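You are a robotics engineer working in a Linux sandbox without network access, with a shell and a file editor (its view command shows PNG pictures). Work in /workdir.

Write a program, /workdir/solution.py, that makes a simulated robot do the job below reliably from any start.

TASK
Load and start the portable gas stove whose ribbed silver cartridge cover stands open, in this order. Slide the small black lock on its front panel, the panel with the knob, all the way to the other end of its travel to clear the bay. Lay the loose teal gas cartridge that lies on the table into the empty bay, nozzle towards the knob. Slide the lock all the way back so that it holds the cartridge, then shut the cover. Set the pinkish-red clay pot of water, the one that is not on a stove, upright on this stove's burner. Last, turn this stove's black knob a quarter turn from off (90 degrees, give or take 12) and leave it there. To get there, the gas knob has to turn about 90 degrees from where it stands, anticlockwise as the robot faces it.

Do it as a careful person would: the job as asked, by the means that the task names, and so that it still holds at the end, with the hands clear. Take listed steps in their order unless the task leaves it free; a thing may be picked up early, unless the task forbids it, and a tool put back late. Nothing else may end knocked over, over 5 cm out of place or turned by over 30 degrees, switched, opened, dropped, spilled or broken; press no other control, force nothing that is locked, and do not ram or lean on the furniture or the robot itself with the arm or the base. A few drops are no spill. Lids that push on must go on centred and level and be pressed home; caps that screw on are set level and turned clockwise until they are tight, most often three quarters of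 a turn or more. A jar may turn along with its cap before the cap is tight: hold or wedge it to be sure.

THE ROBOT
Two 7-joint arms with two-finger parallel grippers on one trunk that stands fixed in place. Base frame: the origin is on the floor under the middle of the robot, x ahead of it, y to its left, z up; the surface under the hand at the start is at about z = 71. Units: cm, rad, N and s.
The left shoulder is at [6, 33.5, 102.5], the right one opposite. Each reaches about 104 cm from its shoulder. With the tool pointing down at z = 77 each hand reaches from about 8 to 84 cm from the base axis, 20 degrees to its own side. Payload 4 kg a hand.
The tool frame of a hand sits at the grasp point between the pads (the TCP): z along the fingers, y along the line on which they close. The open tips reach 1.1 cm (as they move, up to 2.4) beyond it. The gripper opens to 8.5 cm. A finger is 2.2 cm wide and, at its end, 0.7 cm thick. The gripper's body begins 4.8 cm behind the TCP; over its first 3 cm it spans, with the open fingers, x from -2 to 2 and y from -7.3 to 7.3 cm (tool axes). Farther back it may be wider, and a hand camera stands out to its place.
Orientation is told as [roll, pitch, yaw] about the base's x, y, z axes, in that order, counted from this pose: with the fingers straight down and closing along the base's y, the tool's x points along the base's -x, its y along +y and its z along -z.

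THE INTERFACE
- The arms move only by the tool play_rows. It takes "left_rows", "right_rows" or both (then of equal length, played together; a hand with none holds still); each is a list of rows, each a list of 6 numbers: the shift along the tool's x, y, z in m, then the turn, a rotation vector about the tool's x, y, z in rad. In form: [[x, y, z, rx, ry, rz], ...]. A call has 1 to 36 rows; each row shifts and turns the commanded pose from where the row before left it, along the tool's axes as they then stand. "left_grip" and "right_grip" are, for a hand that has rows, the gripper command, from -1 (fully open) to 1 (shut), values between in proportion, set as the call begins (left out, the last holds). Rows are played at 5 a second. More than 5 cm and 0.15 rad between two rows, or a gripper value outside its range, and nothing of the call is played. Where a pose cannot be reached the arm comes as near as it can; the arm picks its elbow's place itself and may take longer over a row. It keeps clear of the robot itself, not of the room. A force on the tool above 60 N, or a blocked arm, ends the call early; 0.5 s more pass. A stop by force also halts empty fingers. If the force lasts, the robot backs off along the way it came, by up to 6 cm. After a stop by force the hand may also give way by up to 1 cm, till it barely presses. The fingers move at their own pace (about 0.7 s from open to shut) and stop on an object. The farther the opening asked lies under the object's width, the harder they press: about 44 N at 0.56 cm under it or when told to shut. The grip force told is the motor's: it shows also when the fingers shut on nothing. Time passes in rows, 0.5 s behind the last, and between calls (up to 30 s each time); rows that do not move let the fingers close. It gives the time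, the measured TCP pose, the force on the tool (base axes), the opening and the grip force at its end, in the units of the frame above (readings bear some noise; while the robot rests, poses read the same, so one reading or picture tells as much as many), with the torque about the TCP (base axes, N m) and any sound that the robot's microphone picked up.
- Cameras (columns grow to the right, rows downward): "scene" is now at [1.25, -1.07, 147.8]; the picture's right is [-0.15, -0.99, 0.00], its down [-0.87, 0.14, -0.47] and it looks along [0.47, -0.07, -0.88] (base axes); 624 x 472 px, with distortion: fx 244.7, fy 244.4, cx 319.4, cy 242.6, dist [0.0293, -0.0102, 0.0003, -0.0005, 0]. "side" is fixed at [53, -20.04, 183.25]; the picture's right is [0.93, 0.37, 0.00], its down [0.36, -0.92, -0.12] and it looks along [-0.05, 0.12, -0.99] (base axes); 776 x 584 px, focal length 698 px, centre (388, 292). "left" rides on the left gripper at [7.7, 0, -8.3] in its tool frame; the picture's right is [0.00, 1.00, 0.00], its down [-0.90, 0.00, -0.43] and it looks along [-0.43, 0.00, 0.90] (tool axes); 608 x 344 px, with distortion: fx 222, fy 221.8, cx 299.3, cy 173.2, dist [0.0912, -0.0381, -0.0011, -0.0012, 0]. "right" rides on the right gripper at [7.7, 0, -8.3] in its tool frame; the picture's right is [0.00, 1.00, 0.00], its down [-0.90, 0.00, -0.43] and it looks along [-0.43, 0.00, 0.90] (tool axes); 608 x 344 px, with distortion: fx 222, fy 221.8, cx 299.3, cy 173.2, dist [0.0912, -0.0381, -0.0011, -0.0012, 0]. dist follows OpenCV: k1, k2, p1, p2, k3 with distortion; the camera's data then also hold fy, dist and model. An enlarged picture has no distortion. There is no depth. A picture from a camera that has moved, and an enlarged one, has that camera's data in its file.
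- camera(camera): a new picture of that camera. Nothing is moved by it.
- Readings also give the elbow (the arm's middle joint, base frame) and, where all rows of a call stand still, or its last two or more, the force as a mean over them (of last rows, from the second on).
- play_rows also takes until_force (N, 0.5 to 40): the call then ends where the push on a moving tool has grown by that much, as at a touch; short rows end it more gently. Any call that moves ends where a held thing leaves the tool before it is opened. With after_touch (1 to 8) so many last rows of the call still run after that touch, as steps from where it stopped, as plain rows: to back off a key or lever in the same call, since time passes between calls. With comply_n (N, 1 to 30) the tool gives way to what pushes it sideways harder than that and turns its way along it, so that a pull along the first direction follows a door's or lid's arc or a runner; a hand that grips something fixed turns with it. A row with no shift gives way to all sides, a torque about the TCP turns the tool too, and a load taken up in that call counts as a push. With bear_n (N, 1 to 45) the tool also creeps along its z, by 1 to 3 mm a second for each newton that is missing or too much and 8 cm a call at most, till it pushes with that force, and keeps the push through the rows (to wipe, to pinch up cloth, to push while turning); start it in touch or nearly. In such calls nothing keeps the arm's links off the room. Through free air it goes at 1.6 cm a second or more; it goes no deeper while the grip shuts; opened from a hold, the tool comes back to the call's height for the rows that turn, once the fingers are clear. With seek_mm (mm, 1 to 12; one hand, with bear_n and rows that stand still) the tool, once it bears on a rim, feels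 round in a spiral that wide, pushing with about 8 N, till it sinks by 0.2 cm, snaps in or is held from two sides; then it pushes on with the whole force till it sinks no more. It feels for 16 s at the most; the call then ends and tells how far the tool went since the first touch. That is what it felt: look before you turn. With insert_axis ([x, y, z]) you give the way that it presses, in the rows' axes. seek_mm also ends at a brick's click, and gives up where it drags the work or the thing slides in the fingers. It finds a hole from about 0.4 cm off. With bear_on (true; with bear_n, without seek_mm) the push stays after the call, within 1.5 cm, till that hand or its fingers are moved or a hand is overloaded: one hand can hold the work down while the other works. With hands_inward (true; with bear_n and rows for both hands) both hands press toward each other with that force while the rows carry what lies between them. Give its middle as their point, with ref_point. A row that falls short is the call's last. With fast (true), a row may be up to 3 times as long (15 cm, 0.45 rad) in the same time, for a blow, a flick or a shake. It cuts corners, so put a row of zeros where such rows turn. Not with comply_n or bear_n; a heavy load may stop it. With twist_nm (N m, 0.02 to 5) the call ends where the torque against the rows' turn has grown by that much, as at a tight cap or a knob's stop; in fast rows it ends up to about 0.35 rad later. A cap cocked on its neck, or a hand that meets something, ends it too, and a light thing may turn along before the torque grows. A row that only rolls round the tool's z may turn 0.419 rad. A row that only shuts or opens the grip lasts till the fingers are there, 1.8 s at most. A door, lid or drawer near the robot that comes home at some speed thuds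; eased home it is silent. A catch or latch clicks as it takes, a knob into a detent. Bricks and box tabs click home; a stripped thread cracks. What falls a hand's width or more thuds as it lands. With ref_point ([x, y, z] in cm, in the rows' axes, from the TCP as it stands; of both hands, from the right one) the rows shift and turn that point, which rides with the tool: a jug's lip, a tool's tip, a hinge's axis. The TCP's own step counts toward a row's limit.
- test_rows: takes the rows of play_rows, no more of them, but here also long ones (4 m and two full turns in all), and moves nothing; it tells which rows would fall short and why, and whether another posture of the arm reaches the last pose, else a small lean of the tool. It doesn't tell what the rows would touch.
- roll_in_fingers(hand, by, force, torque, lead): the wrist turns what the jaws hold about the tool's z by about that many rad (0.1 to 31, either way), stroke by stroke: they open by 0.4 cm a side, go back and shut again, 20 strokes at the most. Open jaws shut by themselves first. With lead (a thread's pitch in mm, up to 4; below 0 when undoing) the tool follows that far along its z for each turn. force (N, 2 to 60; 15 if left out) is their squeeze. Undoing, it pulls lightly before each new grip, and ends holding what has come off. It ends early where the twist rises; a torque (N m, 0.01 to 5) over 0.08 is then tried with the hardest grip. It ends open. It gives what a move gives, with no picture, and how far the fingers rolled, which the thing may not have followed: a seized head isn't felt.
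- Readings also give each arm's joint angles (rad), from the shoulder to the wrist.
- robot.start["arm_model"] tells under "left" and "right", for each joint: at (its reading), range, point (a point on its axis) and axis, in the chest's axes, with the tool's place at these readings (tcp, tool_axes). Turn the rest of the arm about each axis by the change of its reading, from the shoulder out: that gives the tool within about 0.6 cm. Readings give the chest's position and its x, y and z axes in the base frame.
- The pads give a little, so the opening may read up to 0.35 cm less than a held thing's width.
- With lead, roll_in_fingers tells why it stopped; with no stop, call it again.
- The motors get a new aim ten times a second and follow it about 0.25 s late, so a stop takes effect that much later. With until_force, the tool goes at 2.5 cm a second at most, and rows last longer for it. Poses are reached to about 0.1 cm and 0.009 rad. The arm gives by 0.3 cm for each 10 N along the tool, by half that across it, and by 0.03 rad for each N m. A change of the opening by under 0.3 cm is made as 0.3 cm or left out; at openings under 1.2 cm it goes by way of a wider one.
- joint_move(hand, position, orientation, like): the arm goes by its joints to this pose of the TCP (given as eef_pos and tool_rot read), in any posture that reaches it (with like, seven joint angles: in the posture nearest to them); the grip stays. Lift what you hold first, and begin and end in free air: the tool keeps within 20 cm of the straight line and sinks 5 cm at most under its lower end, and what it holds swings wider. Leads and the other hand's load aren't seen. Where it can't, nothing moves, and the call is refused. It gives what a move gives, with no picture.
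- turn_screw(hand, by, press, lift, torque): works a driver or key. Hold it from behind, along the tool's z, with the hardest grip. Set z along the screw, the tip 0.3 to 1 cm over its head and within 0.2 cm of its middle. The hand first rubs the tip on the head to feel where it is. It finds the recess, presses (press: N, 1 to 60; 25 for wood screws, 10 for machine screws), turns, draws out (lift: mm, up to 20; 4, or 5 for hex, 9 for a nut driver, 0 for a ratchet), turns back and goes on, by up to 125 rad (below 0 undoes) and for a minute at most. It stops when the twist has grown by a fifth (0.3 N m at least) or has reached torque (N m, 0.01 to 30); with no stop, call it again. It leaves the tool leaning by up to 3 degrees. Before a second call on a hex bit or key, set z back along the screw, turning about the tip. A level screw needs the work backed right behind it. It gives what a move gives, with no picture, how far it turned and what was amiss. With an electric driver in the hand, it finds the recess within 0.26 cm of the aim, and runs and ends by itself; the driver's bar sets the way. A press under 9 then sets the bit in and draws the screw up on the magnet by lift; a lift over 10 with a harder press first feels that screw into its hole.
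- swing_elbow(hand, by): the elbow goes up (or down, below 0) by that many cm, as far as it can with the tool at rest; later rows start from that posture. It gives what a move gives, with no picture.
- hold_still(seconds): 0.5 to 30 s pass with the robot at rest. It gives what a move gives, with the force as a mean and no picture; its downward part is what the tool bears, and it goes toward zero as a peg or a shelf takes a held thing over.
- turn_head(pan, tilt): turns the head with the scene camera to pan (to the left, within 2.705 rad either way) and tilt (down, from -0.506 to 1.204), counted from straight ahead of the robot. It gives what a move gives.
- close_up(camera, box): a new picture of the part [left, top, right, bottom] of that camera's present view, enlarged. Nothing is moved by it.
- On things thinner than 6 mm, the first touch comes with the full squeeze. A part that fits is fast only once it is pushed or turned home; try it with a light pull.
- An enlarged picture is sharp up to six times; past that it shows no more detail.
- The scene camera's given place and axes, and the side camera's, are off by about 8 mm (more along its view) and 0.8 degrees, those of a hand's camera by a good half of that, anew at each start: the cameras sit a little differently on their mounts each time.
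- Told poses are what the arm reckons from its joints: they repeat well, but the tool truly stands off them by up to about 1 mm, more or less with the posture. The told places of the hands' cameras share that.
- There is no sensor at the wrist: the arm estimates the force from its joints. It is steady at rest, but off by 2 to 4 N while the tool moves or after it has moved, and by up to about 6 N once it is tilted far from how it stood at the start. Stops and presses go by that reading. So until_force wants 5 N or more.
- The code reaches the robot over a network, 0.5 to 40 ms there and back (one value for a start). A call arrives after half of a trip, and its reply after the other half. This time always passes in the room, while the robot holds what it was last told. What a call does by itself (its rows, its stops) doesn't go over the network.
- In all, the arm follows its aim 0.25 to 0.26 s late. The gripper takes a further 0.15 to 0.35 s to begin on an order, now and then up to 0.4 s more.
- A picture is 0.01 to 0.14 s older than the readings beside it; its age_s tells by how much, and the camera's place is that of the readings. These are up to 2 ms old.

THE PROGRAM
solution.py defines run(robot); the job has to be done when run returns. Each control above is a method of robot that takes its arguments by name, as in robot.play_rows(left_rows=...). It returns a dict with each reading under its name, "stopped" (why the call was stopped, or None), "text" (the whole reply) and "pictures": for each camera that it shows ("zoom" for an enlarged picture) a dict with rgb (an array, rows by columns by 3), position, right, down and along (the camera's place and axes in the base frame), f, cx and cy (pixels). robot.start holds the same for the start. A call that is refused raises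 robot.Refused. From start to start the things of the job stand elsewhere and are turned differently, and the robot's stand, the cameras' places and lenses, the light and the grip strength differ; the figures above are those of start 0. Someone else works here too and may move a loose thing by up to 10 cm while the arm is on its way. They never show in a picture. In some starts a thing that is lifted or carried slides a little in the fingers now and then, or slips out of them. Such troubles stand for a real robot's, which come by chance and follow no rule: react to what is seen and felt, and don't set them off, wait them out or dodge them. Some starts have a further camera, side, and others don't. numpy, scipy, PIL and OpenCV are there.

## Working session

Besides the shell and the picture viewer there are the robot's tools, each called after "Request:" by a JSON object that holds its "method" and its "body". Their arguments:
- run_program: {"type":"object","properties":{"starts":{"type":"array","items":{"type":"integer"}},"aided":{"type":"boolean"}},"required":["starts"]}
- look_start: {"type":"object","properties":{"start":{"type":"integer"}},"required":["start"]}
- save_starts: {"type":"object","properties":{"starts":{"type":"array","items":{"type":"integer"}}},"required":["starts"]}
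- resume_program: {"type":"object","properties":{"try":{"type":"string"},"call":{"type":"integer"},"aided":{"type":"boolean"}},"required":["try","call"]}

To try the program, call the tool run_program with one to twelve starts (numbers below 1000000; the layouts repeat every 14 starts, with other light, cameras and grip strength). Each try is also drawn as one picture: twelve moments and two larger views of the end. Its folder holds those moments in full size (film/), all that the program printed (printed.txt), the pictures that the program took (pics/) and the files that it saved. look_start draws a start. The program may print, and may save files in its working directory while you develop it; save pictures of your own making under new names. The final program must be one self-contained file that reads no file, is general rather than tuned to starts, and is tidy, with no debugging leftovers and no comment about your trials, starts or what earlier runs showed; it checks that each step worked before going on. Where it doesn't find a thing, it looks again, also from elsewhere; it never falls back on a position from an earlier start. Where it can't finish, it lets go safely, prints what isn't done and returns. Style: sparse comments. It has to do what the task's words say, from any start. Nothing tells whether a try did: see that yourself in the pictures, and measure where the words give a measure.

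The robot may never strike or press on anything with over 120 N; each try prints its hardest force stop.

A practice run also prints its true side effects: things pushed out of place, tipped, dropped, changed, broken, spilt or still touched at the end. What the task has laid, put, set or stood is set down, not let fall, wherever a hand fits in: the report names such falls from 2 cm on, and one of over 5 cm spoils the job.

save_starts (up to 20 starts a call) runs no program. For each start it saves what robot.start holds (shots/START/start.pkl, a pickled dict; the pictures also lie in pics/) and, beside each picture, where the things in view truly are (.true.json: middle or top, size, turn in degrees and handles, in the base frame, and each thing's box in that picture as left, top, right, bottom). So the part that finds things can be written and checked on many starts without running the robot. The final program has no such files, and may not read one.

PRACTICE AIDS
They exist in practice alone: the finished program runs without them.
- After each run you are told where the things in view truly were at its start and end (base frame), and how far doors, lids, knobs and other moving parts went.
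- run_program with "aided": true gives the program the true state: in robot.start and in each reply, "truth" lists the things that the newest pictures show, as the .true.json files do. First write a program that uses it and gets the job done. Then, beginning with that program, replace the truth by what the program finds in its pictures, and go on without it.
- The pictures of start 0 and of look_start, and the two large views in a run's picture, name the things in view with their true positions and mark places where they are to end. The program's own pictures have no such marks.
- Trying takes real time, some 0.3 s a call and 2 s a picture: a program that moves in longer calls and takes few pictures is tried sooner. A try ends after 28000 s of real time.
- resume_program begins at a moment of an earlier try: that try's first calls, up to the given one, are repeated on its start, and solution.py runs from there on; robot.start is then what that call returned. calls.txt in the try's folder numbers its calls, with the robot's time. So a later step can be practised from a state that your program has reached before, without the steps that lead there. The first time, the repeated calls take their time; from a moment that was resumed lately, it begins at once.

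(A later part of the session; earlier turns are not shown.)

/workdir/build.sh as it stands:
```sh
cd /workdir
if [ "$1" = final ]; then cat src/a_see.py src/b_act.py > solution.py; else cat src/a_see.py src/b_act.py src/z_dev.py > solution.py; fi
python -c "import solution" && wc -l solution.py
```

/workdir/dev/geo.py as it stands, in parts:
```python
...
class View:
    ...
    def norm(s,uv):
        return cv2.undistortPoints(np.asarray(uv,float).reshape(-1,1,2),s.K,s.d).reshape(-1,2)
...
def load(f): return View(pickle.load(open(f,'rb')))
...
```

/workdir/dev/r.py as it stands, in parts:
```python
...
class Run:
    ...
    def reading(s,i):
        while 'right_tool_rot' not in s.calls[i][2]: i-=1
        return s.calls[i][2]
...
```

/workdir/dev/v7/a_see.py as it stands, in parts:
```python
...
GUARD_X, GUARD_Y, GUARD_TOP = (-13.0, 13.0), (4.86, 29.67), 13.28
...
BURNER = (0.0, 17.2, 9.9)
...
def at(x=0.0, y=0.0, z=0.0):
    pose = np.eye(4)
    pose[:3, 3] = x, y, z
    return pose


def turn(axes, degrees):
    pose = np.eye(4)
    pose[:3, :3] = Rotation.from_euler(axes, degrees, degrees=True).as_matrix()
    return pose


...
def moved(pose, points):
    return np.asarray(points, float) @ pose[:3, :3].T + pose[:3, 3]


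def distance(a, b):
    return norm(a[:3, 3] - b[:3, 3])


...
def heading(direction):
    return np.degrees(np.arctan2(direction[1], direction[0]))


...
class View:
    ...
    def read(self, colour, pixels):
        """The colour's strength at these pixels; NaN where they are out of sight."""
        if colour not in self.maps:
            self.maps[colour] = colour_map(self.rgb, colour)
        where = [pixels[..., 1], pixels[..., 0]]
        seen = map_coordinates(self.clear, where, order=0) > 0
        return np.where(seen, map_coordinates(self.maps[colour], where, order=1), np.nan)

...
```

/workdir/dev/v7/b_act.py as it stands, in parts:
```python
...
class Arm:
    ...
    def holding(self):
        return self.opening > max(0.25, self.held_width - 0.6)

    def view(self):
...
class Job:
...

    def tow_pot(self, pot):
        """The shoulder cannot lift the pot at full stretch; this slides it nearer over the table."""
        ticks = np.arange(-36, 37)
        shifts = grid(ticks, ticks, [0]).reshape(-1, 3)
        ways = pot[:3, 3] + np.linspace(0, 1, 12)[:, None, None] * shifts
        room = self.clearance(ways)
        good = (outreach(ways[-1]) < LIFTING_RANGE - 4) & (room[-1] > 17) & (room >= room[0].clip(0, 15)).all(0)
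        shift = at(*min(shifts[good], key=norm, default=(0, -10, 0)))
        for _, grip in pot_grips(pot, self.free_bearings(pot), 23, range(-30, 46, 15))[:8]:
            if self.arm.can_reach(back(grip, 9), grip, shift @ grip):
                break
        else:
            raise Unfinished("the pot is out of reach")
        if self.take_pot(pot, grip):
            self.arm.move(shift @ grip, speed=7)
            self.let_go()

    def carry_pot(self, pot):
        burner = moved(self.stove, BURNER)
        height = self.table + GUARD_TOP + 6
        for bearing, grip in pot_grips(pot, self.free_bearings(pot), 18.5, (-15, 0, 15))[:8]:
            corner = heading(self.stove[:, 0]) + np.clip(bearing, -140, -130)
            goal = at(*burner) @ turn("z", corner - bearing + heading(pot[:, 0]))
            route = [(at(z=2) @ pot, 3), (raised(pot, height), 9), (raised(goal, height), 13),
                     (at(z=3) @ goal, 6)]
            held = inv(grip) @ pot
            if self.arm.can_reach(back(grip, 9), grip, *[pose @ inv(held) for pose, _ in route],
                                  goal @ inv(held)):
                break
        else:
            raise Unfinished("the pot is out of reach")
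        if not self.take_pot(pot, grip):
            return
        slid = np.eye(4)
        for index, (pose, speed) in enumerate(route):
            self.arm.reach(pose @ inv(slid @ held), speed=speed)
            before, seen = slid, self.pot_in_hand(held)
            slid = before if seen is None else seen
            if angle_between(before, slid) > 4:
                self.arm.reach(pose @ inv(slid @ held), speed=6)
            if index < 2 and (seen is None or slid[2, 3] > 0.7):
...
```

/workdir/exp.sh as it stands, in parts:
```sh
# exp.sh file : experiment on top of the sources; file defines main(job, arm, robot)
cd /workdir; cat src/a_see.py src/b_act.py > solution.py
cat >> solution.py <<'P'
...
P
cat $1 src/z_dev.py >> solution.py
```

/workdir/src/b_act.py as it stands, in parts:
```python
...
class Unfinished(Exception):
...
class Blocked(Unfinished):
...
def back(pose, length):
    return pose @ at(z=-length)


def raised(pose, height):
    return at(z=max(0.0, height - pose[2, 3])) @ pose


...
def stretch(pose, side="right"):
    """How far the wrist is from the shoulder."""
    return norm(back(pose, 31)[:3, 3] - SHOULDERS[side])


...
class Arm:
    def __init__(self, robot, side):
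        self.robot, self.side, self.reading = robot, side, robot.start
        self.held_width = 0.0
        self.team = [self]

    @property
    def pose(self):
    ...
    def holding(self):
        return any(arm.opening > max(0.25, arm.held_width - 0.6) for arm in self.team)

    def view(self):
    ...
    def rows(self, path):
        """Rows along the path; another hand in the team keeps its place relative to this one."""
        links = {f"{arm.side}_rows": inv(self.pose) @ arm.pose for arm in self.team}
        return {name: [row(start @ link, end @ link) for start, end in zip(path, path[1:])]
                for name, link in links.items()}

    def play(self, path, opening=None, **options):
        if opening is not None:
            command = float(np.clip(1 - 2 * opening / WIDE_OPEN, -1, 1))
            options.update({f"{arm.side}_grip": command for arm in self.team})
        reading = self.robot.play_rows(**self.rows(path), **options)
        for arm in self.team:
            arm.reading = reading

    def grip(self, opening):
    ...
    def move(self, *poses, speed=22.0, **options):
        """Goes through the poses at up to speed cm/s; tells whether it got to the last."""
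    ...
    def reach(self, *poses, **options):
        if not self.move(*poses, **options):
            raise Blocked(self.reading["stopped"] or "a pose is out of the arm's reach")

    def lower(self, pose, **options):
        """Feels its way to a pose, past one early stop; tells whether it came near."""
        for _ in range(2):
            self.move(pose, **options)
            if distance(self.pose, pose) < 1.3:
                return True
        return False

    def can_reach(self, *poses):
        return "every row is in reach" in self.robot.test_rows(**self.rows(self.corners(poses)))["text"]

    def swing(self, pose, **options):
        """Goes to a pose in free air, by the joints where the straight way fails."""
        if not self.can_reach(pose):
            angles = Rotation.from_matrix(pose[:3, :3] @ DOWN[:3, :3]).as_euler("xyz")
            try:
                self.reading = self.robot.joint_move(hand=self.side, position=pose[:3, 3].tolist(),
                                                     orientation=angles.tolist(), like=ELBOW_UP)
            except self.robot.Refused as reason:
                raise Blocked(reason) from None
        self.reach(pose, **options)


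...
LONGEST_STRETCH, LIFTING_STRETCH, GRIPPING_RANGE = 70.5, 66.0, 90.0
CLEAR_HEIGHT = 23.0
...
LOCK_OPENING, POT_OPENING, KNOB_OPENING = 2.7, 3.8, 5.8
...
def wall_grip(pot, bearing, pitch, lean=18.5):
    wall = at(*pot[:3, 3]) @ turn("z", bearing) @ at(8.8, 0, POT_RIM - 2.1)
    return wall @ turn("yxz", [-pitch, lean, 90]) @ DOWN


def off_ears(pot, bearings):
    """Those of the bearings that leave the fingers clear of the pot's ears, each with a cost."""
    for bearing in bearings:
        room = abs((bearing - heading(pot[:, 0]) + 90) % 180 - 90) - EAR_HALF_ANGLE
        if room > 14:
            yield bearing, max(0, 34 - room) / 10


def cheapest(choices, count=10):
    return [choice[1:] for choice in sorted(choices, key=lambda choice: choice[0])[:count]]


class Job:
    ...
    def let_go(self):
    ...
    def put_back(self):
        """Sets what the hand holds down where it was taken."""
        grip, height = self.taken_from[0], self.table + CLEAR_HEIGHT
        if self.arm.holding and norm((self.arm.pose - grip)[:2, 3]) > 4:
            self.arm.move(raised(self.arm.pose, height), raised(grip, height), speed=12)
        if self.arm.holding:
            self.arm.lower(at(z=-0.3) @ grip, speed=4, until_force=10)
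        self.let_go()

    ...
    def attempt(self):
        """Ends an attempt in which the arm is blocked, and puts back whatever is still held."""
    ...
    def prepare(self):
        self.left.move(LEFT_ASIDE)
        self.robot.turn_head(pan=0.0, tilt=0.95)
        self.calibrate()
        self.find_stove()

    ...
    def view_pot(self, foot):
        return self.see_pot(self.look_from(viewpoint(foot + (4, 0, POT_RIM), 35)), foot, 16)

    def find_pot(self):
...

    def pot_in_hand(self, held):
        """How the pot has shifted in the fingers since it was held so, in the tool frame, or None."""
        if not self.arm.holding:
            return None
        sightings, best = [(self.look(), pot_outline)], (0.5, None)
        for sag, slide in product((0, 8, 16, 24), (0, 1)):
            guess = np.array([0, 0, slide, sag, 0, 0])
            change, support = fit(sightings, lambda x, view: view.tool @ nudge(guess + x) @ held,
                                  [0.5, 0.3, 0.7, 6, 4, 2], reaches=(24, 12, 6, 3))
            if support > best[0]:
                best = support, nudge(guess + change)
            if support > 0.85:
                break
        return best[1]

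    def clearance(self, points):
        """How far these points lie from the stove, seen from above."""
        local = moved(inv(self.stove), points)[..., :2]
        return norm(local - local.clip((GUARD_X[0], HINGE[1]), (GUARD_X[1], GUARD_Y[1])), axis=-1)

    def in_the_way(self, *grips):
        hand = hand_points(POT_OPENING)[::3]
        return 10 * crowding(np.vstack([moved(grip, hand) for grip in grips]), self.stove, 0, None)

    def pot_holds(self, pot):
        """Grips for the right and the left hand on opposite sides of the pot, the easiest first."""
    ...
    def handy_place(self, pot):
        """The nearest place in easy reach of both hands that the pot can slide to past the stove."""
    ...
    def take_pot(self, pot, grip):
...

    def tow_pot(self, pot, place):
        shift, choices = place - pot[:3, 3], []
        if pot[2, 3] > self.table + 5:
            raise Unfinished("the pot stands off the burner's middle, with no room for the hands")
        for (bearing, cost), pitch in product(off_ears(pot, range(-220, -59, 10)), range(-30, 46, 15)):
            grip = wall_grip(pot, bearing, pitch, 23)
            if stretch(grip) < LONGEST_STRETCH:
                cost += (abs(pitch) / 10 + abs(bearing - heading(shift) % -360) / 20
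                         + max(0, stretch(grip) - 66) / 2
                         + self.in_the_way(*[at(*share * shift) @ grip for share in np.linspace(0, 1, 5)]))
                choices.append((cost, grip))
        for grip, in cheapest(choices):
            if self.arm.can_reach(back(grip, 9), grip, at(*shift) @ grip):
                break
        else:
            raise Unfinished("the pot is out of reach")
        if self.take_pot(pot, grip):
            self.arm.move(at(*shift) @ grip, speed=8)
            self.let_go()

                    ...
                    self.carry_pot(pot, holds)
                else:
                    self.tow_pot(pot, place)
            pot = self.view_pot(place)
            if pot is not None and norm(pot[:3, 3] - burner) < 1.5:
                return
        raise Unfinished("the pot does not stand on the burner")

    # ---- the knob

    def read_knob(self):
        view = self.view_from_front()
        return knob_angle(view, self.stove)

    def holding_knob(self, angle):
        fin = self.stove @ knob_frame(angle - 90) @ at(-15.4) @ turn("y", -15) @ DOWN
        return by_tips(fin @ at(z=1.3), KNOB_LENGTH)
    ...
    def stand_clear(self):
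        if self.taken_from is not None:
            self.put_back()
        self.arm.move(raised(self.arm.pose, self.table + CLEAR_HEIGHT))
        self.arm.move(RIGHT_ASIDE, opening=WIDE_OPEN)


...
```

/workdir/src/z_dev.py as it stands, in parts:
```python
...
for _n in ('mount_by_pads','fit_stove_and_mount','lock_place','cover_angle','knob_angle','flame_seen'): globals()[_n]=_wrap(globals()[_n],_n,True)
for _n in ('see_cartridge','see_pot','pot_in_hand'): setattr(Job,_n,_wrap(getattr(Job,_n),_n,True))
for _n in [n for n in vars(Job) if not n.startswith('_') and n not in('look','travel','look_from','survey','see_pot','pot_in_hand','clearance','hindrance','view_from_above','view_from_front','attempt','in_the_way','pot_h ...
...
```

View /tmp/a.png

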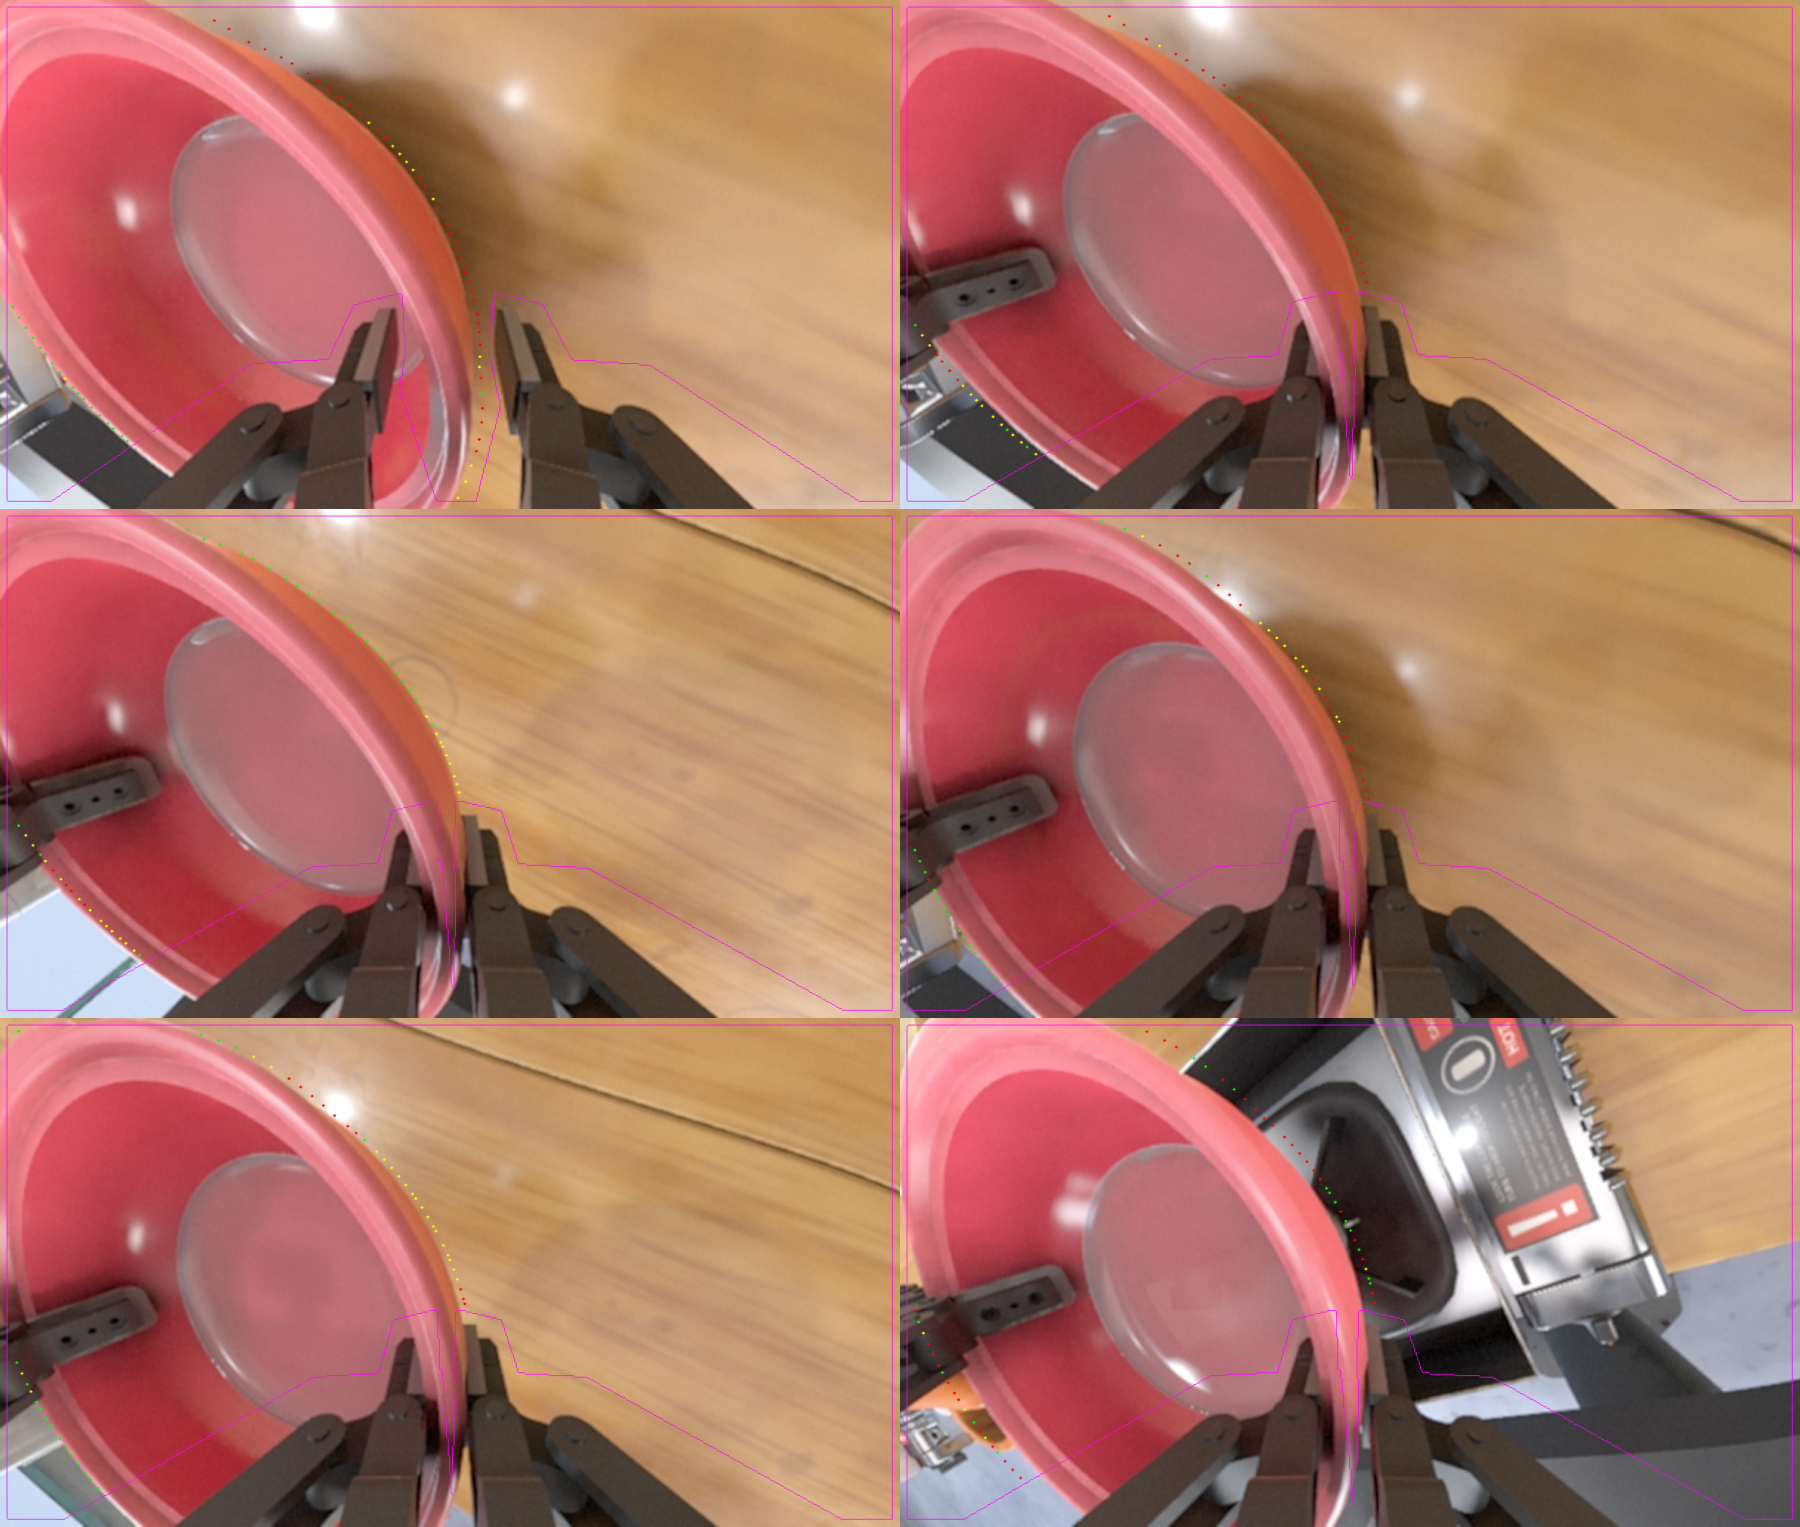

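```bash
cd /workdir; python - <<'P'
p='src/b_act.py'; s=open(p).read()
def rep(a,b,n=1):
    global s
    assert s.count(a)==n,(a,s.count(a))
    s=s.replace(a,b)
rep('''        self.team = [self]

''','''        self.commanded = self.pose
        self.team = [self]

''')
rep('''        """Rows along the path; another hand in the team keeps its place relative to this one."""
        links = {f"{arm.side}_rows": inv(self.pose) @ arm.pose for arm in self.team}
''','''        """Rows that take this hand along the path, and the team with it as one rigid body."""
        links = {f"{arm.side}_rows": inv(path[0]) @ arm.commanded for arm in self.team}
''')
rep('''            arm.reading = reading
''','''            arm.reading, arm.commanded = reading, path[-1] @ inv(path[0]) @ arm.commanded
            if reading["stopped"] or distance(arm.commanded, arm.pose) > 1:
                arm.commanded = arm.pose
''')
rep('''                raise Blocked(reason) from None
''','''                raise Blocked(reason) from None
            self.commanded = self.pose
''')
rep('''        return any(arm.opening > max(0.25, arm.held_width - 0.6) for arm in self.team)
''','''        return self.opening > max(0.25, self.held_width - 0.6)
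''')
rep('''        if self.arm.holding and norm((self.arm.pose - grip)[:2, 3]) > 4:
            self.arm.move(raised(self.arm.pose, height), raised(grip, height), speed=12)
        if self.arm.holding:
            self.arm.lower(''','''        if any(arm.holding for arm in self.arm.team):
            if norm((self.arm.pose - grip)[:2, 3]) > 4:
                self.arm.move(raised(self.arm.pose, height), raised(grip, height), speed=12)
            self.arm.lower(''')
i=s.index('    def pot_in_hand('); j=s.index('    def clearance(')
s=s[:i]+s[j:]
i=s.index('    def tow_pot('); j=s.index('    # ---- the knob')
s=s[:i]+'''    def tow_pot(self, pot):
        """Slides the pot into the reach of both hands; gives the place where it should now stand."""
        place, choices = self.handy_place(pot), []
        shift = place - pot[:3, 3]
        for (bearing, cost), pitch in product(off_ears(pot, range(-220, -59, 10)), range(-30, 46, 15)):
            grip = wall_grip(pot, bearing, pitch, 23)
            if stretch(grip) < LONGEST_STRETCH:
                cost += (abs(pitch) / 10 + abs(bearing - heading(shift) % -360) / 20
                         + max(0, stretch(grip) - 66) / 2
                         + self.in_the_way(*[at(*share * shift) @ grip for share in np.linspace(0, 1, 5)]))
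                choices.append((cost, grip))
        for grip, in cheapest(choices):
            if self.arm.can_reach(back(grip, 9), grip, at(*shift) @ grip):
                break
        else:
            raise Unfinished("the pot is out of reach")
        if not self.take_pot(pot, grip):
            return pot[:3, 3]
        self.arm.move(at(*shift) @ grip, speed=8)
        self.let_go()
        return place

    def join_left_hand(self, grip):
        above = back(grip, 9)
        self.left.reach(raised(above, self.table + CLEAR_HEIGHT), above, opening=POT_OPENING)
        self.left.reach(grip, speed=6, until_force=9)
        self.left.grip(0)
        self.arm.team = [self.arm, self.left]

    def carry_pot(self, pot, holds):
        """Lifts with both hands, as the pot can pry one open; gives the place where it should stand."""
        for bearing, right, left in holds:
            if self.arm.can_reach(back(right, 9), right) and self.left.can_reach(back(left, 9), left):
                break
        else:
            raise Unfinished("the pot is out of reach")
        if not self.take_pot(pot, right):
            return pot[:3, 3]
        self.join_left_hand(left)
        height = self.table + GUARD_TOP + 6 + (right - pot)[2, 3]
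        for turned in (60, 45, 90, 135):
            goal = (self.stove @ at(*BURNER) @ turn("z", turned - bearing) @ at(*-pot[:3, 3]) @ right)
            route = [(at(z=2) @ right, 3), (raised(right, height), 9), (raised(goal, height), 13),
                     (at(z=3) @ goal, 6)]
            if self.arm.can_reach(*[pose for pose, _ in route], goal):
                break
        else:
            raise Unfinished("the burner is out of the hands' reach")
        for pose, speed in route:
            if not (self.arm.holding and self.left.holding):
                return pot[:3, 3]
            self.arm.reach(pose, speed=speed)
        if not self.arm.lower(at(z=-0.3) @ goal, speed=2, until_force=7):
            return pot[:3, 3]
        self.let_go()
        return moved(self.stove, BURNER)

    def set_pot(self):
        pot = None
        for _ in range(8):
            pot = self.find_pot() if pot is None else pot
            holds, place = self.pot_holds(pot), pot[:3, 3]
            if not holds and place[2] > self.table + 5:
                break
            with self.attempt():
                place = self.carry_pot(pot, holds) if holds else self.tow_pot(pot)
            pot = self.view_pot(place)
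            if pot is not None and distance(pot, self.stove @ at(*BURNER)) < 1.5:
                return
        raise Unfinished("the pot does not stand on the middle of the burner")

'''+s[j:]
open(p,'w').write(s)
p='src/z_dev.py'; s=open(p).read()
rep("('see_cartridge','see_pot','pot_in_hand')","('see_cartridge','see_pot')")
open(p,'w').write(s)
P
cat > /tmp/e.py <<'P'
def main(job,arm,robot):
    job.prepare()
    job.set_pot()
    job.stand_clear()
P
sh exp.sh /tmp/e.py
```

```text
(no output)
```

Request:
{"method": "resume_program", "body": {"try": "058_start407", "call": 80, "aided": true}}

```text
start 407: the program ran to its end; ended at 246 s after 71 calls; force stops 0; side effects: none; picture: runs/061_start407/film.png
truly, at the start (base frame, cm): cartridge lock middle [38.9, 11.1, 78.2], slid to 4.2 (shut 0.0, open 4.2); gas cartridge middle [47.8, -12.0, 74.2], turned -90.0 degrees; first stove cartridge bay top [46.1, 9.2, 72.9], turned -86.0 degrees; cartridge cover middle [46.8, 0.8, 77.3], turned to 100.0 degrees (shut 0.0, open 100.0); clay pot middle [84.1, -15.3, 74.5], turned 48.0 degrees; first stove burner top [43.7, 26.2, 80.9], turned -86.0 degrees; gas knob middle [31.0, 7.9, 76.1], turned to 0.0 degrees (shut 0.0, open 100.0); wind guard middle [43.7, 26.2, 80.9], turned -86.0 degrees; gas stove middle [44.0, 21.4, 76.0], turned -86.0 degrees; folded hand towel middle [41.1, 48.1, 72.2], its own corners [[31.7, 53.3, 71.3], [31.6, 52.5, 71.9], [30.7, 51.6, 72.4], [32.3, 53.3, 73.0]], 27% lying open
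truly, at the end (base frame, cm): cartridge lock middle [38.9, 11.1, 78.2], slid to 4.2 (shut 0.0, open 4.2); gas cartridge middle [46.2, 9.6, 76.2], turned -86.0 degrees; first stove cartridge bay top [46.1, 9.2, 72.9], turned -86.0 degrees; cartridge cover middle [46.2, 7.7, 78.9], turned to -0.0 degrees (shut 0.0, open 100.0); clay pot middle [44.2, 26.3, 84.4], turned 6.0 degrees; first stove burner top [43.7, 26.2, 80.9], turned -86.0 degrees; gas knob middle [31.0, 7.9, 76.1], turned to 0.0 degrees (shut 0.0, open 100.0); wind guard middle [43.7, 26.2, 80.9], turned -86.0 degrees; wooden pestle middle [43.1, 72.2, 85.1], turned -100.0 degrees; folded hand towel middle [41.1, 48.1, 72.2], its own corners [[31.7, 53.3, 71.3], [31.6, 52.5, 71.9], [30.7, 51.6, 72.4], [32.3, 53.3, 73.0]], 27% lying open; gas stove middle [44.0, 21.4, 76.0], turned -86.0 degrees
truly, parts that move: cartridge lock slides from 0 (shut) to 42 (open) mm: 42 at the start, 42 to 42 on the way, 42 at the end; cartridge cover turns from 0 (shut) to 100 (open) degrees: 100 at the start, -0 to 100 on the way, -0 at the end; gas knob turns from 0 (shut) to 100 (open) degrees: 0 at the start, 0 to 0 on the way, 0 at the end
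```

```bash
cd /workdir; Q=1 W=330 ./lg 061_start407 "== join_left" 140
```

```text
200.5 #55 == join_left_hand None
200.5 #56   TEST every row is in reach
202.4 #57   rows 7  [64.97, -26.38, 77.75] F [0.8, -1.3, -2.6] w 0.99 q [-0.0, 1.0, 0.1, 1.1, -0.4, 1.2, 0.6] 
202.4 #57   LEFT 7 [59.11, -9.59, 77.75] F [0.9, 4.1, -6.4] M [-0.55, 0.05, 0.29] w 0.99 q [0.4, 1.0, -0.5, 1.2, 0.4, 0.7, -1.2] 
206.4 #58   rows 17  [65.07, -26.37, 95.12] F [-1.8, -0.6, -3.6] w 0.99 q [-0.0, 0.8, 0.1, 0.9, -0.4, 1.5, 0.5] 
206.4 #58   LEFT 17 [59.15, -9.61, 95.13] F [1.4, 3.3, -7.0] M [-0.18, -0.01, 0.35] w 0.99 q [0.3, 0.8, -0.6, 1.0, 0.3, 1.1, -1.2] 
213.5 #59   rows 33  [39.53, 18.41, 95.18] F [-1.4, 0.3, -1.8] w 0.87 q [1.1, 0.6, 0.3, 1.4, -0.3, 0.9, -1.2] 
213.5 #59   LEFT 33 [47.62, 34.38, 95.26] F [5.2, 0.4, -6.5] M [0.27, 0.19, 0.24] w 0.96 q [-0.8, 0.7, -1.0, 1.6, 0.3, 1.3, 0.2] 
216.1 #60   rows 10  [39.83, 18.35, 88.87] F [-2.4, -0.7, -1.4] w 0.87 q [1.1, 0.7, 0.3, 1.5, -0.4, 0.7, -1.1] 
216.1 #60   LEFT 10 [48.2, 34.16, 89.17] F [4.8, -0.2, -5.7] M [0.23, -0.03, 0.05] w 0.93 q [-0.8, 0.8, -1.0, 1.7, 0.4, 1.1, 0.2] 
219.6 #61   rows 15 {uf: 7} [39.87, 18.43, 86.0] F [-1.8, -1.2, 3.6] w 0.87 q [1.1, 0.7, 0.2, 1.5, -0.4, 0.6, -1.1] 
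219.6 #61   LEFT 15 [48.29, 34.23, 86.14] F [4.8, 2.7, -0.1] M [0.09, 0.3, 0.32] w 0.93 q [-0.8, 0.8, -0.9, 1.7, 0.4, 1.1, 0.2] 
220.9 #62   rows 1 {g 0.10, 'left_grip': 0.107981220657277} [40.25, 18.33, 85.7] F [2.1, 1.6, -0.7] w 3.77 q [1.1, 0.7, 0.2, 1.5, -0.4, 0.6, -1.1] 
220.9 #62   LEFT 1 [47.98, 34.25, 85.84] F [0.6, 0.4, -2.0] M [-0.16, 0.34, 0.05] w 3.8 q [-0.8, 0.8, -0.9, 1.7, 0.4, 1.1, 0.2] 
223.2 #63   rows 9  [39.1, 15.66, 94.24] F [1.1, 0.5, -1.8] w 3.77 q [1.1, 0.5, 0.3, 1.5, -0.3, 0.8, -1.2] 
225.6 #64   LEFT 9 [49.09, 36.64, 94.45] F [0.1, 1.1, -2.5] M [-0.55, 0.26, -0.09] w 3.8 q [-0.8, 0.7, -1.0, 1.5, 0.3, 1.3, 0.3] 
228.3 #65   LEFT 11 [34.96, 44.92, 111.99] F [-1.1, 1.5, -2.2] M [-0.33, -0.25, 0.08] w 3.8 q [-1.7, 0.3, -1.7, 1.6, 0.3, 1.6, 1.1] 
228.3 #65 == let_go None
228.3 #65 == carry_pot [43.65, 26.3, 80.91]
236.1 #67   rows 36 {g -1.0} [34.43, 21.99, 104.55] F [2.7, 1.1, 1.5] w 8.47 q [1.1, 1.0, -0.1, 0.4, 0.2, 1.9, 1.4] 
239.0 #68   rows 12 {g -1.0} [33.17, 23.75, 107.45] F [1.9, 0.1, 0.8] w 8.47 q [1.2, 0.7, -0.2, 0.8, 0.4, 1.5, 2.0] 
239.0 #69   camera right pot=([44.2, 26.3, 84.4], 6.0, 0)
239.0 #69 see_pot [43.80 26.33 80.93 | 0.0 0.0 5.9]
239.0 #69 == view_pot [43.80 26.33 80.93 | 0.0 0.0 5.9]
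239.0 #69 == set_pot None
240.5 #70   rows 2  [33.17, 23.75, 107.44] F [1.9, 0.2, 0.9] w 8.47 q [1.2, 0.7, -0.2, 0.8, 0.4, 1.5, 2.0] 
245.8 #71   rows 24 {g -1.0} [50.02, -35.96, 102.94] F [0.6, -0.2, 0.9] w 8.47 q [-0.4, 0.4, -0.5, 1.5, 0.2, 1.3, 3.1] 
245.8 #71 == stand_clear None
```

```bash
cd /workdir; sh build.sh; cat > dev/pair.sh <<'E'
# pair.sh RUNPREFIX : the two-handed carry in each try
for d in /workdir/runs/$1*; do
python - $d <<'P'
import sys,re,pickle,numpy as np
d=sys.argv[1]; L=open(d+'/log.txt').read(); c=pickle.load(open(d+'/calls.pkl','rb'))
F=max(r.get('right_grip_force',0) or 0 for n,k,r in c)
n=lambda p:len(re.findall(p,L))
two=[r for m,k,r in c if m=='play_rows' and 'left_rows' in k and 'right_rows' in k]
inner=max([np.linalg.norm((np.array(r['left_contact_force'])-r['right_contact_force'])[:2])/2 for r in two]+[0])
w=[(r['right_gripper_width'],r['left_gripper_width']) for r in two if r['right_gripper_width']<3.5]
last=[r for m,k,r in c if m=='play_rows' and 'left_rows' in k and 'right_rows' in k and 'until_force' in k]
print(d.split('/')[-1],'F%.0f'%F,'cart',n('== find_cartridge'),'shift',n('== shift_c'),'open',n('== open_cover'),'left',n('left the tool'),'tow',n('== tow_pot'),'take',n('== take_pot'),'carry',n('== carry_pot'),'lock',n('lock_place'),'knob',n('== twist_knob'),'inner %.0f'%inner,'w',np.min(w or [0]),np.max(w or [0]),'down',[(r['right_eef_pos'][2],r['left_eef_pos'][2],bool(r['stopped'])) for r in last],'sup',min([float(x) for x in re.findall(r'\] (\d\.\d+)\)\n.*pot_still_there True',L)]+[1]),'joint',n('joint_move'),'short',n('would fall short'),open(d+'/printed.txt').read().strip().split('\n')[-1][:70])
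P
done
E
```

```text
1332 solution.py
```

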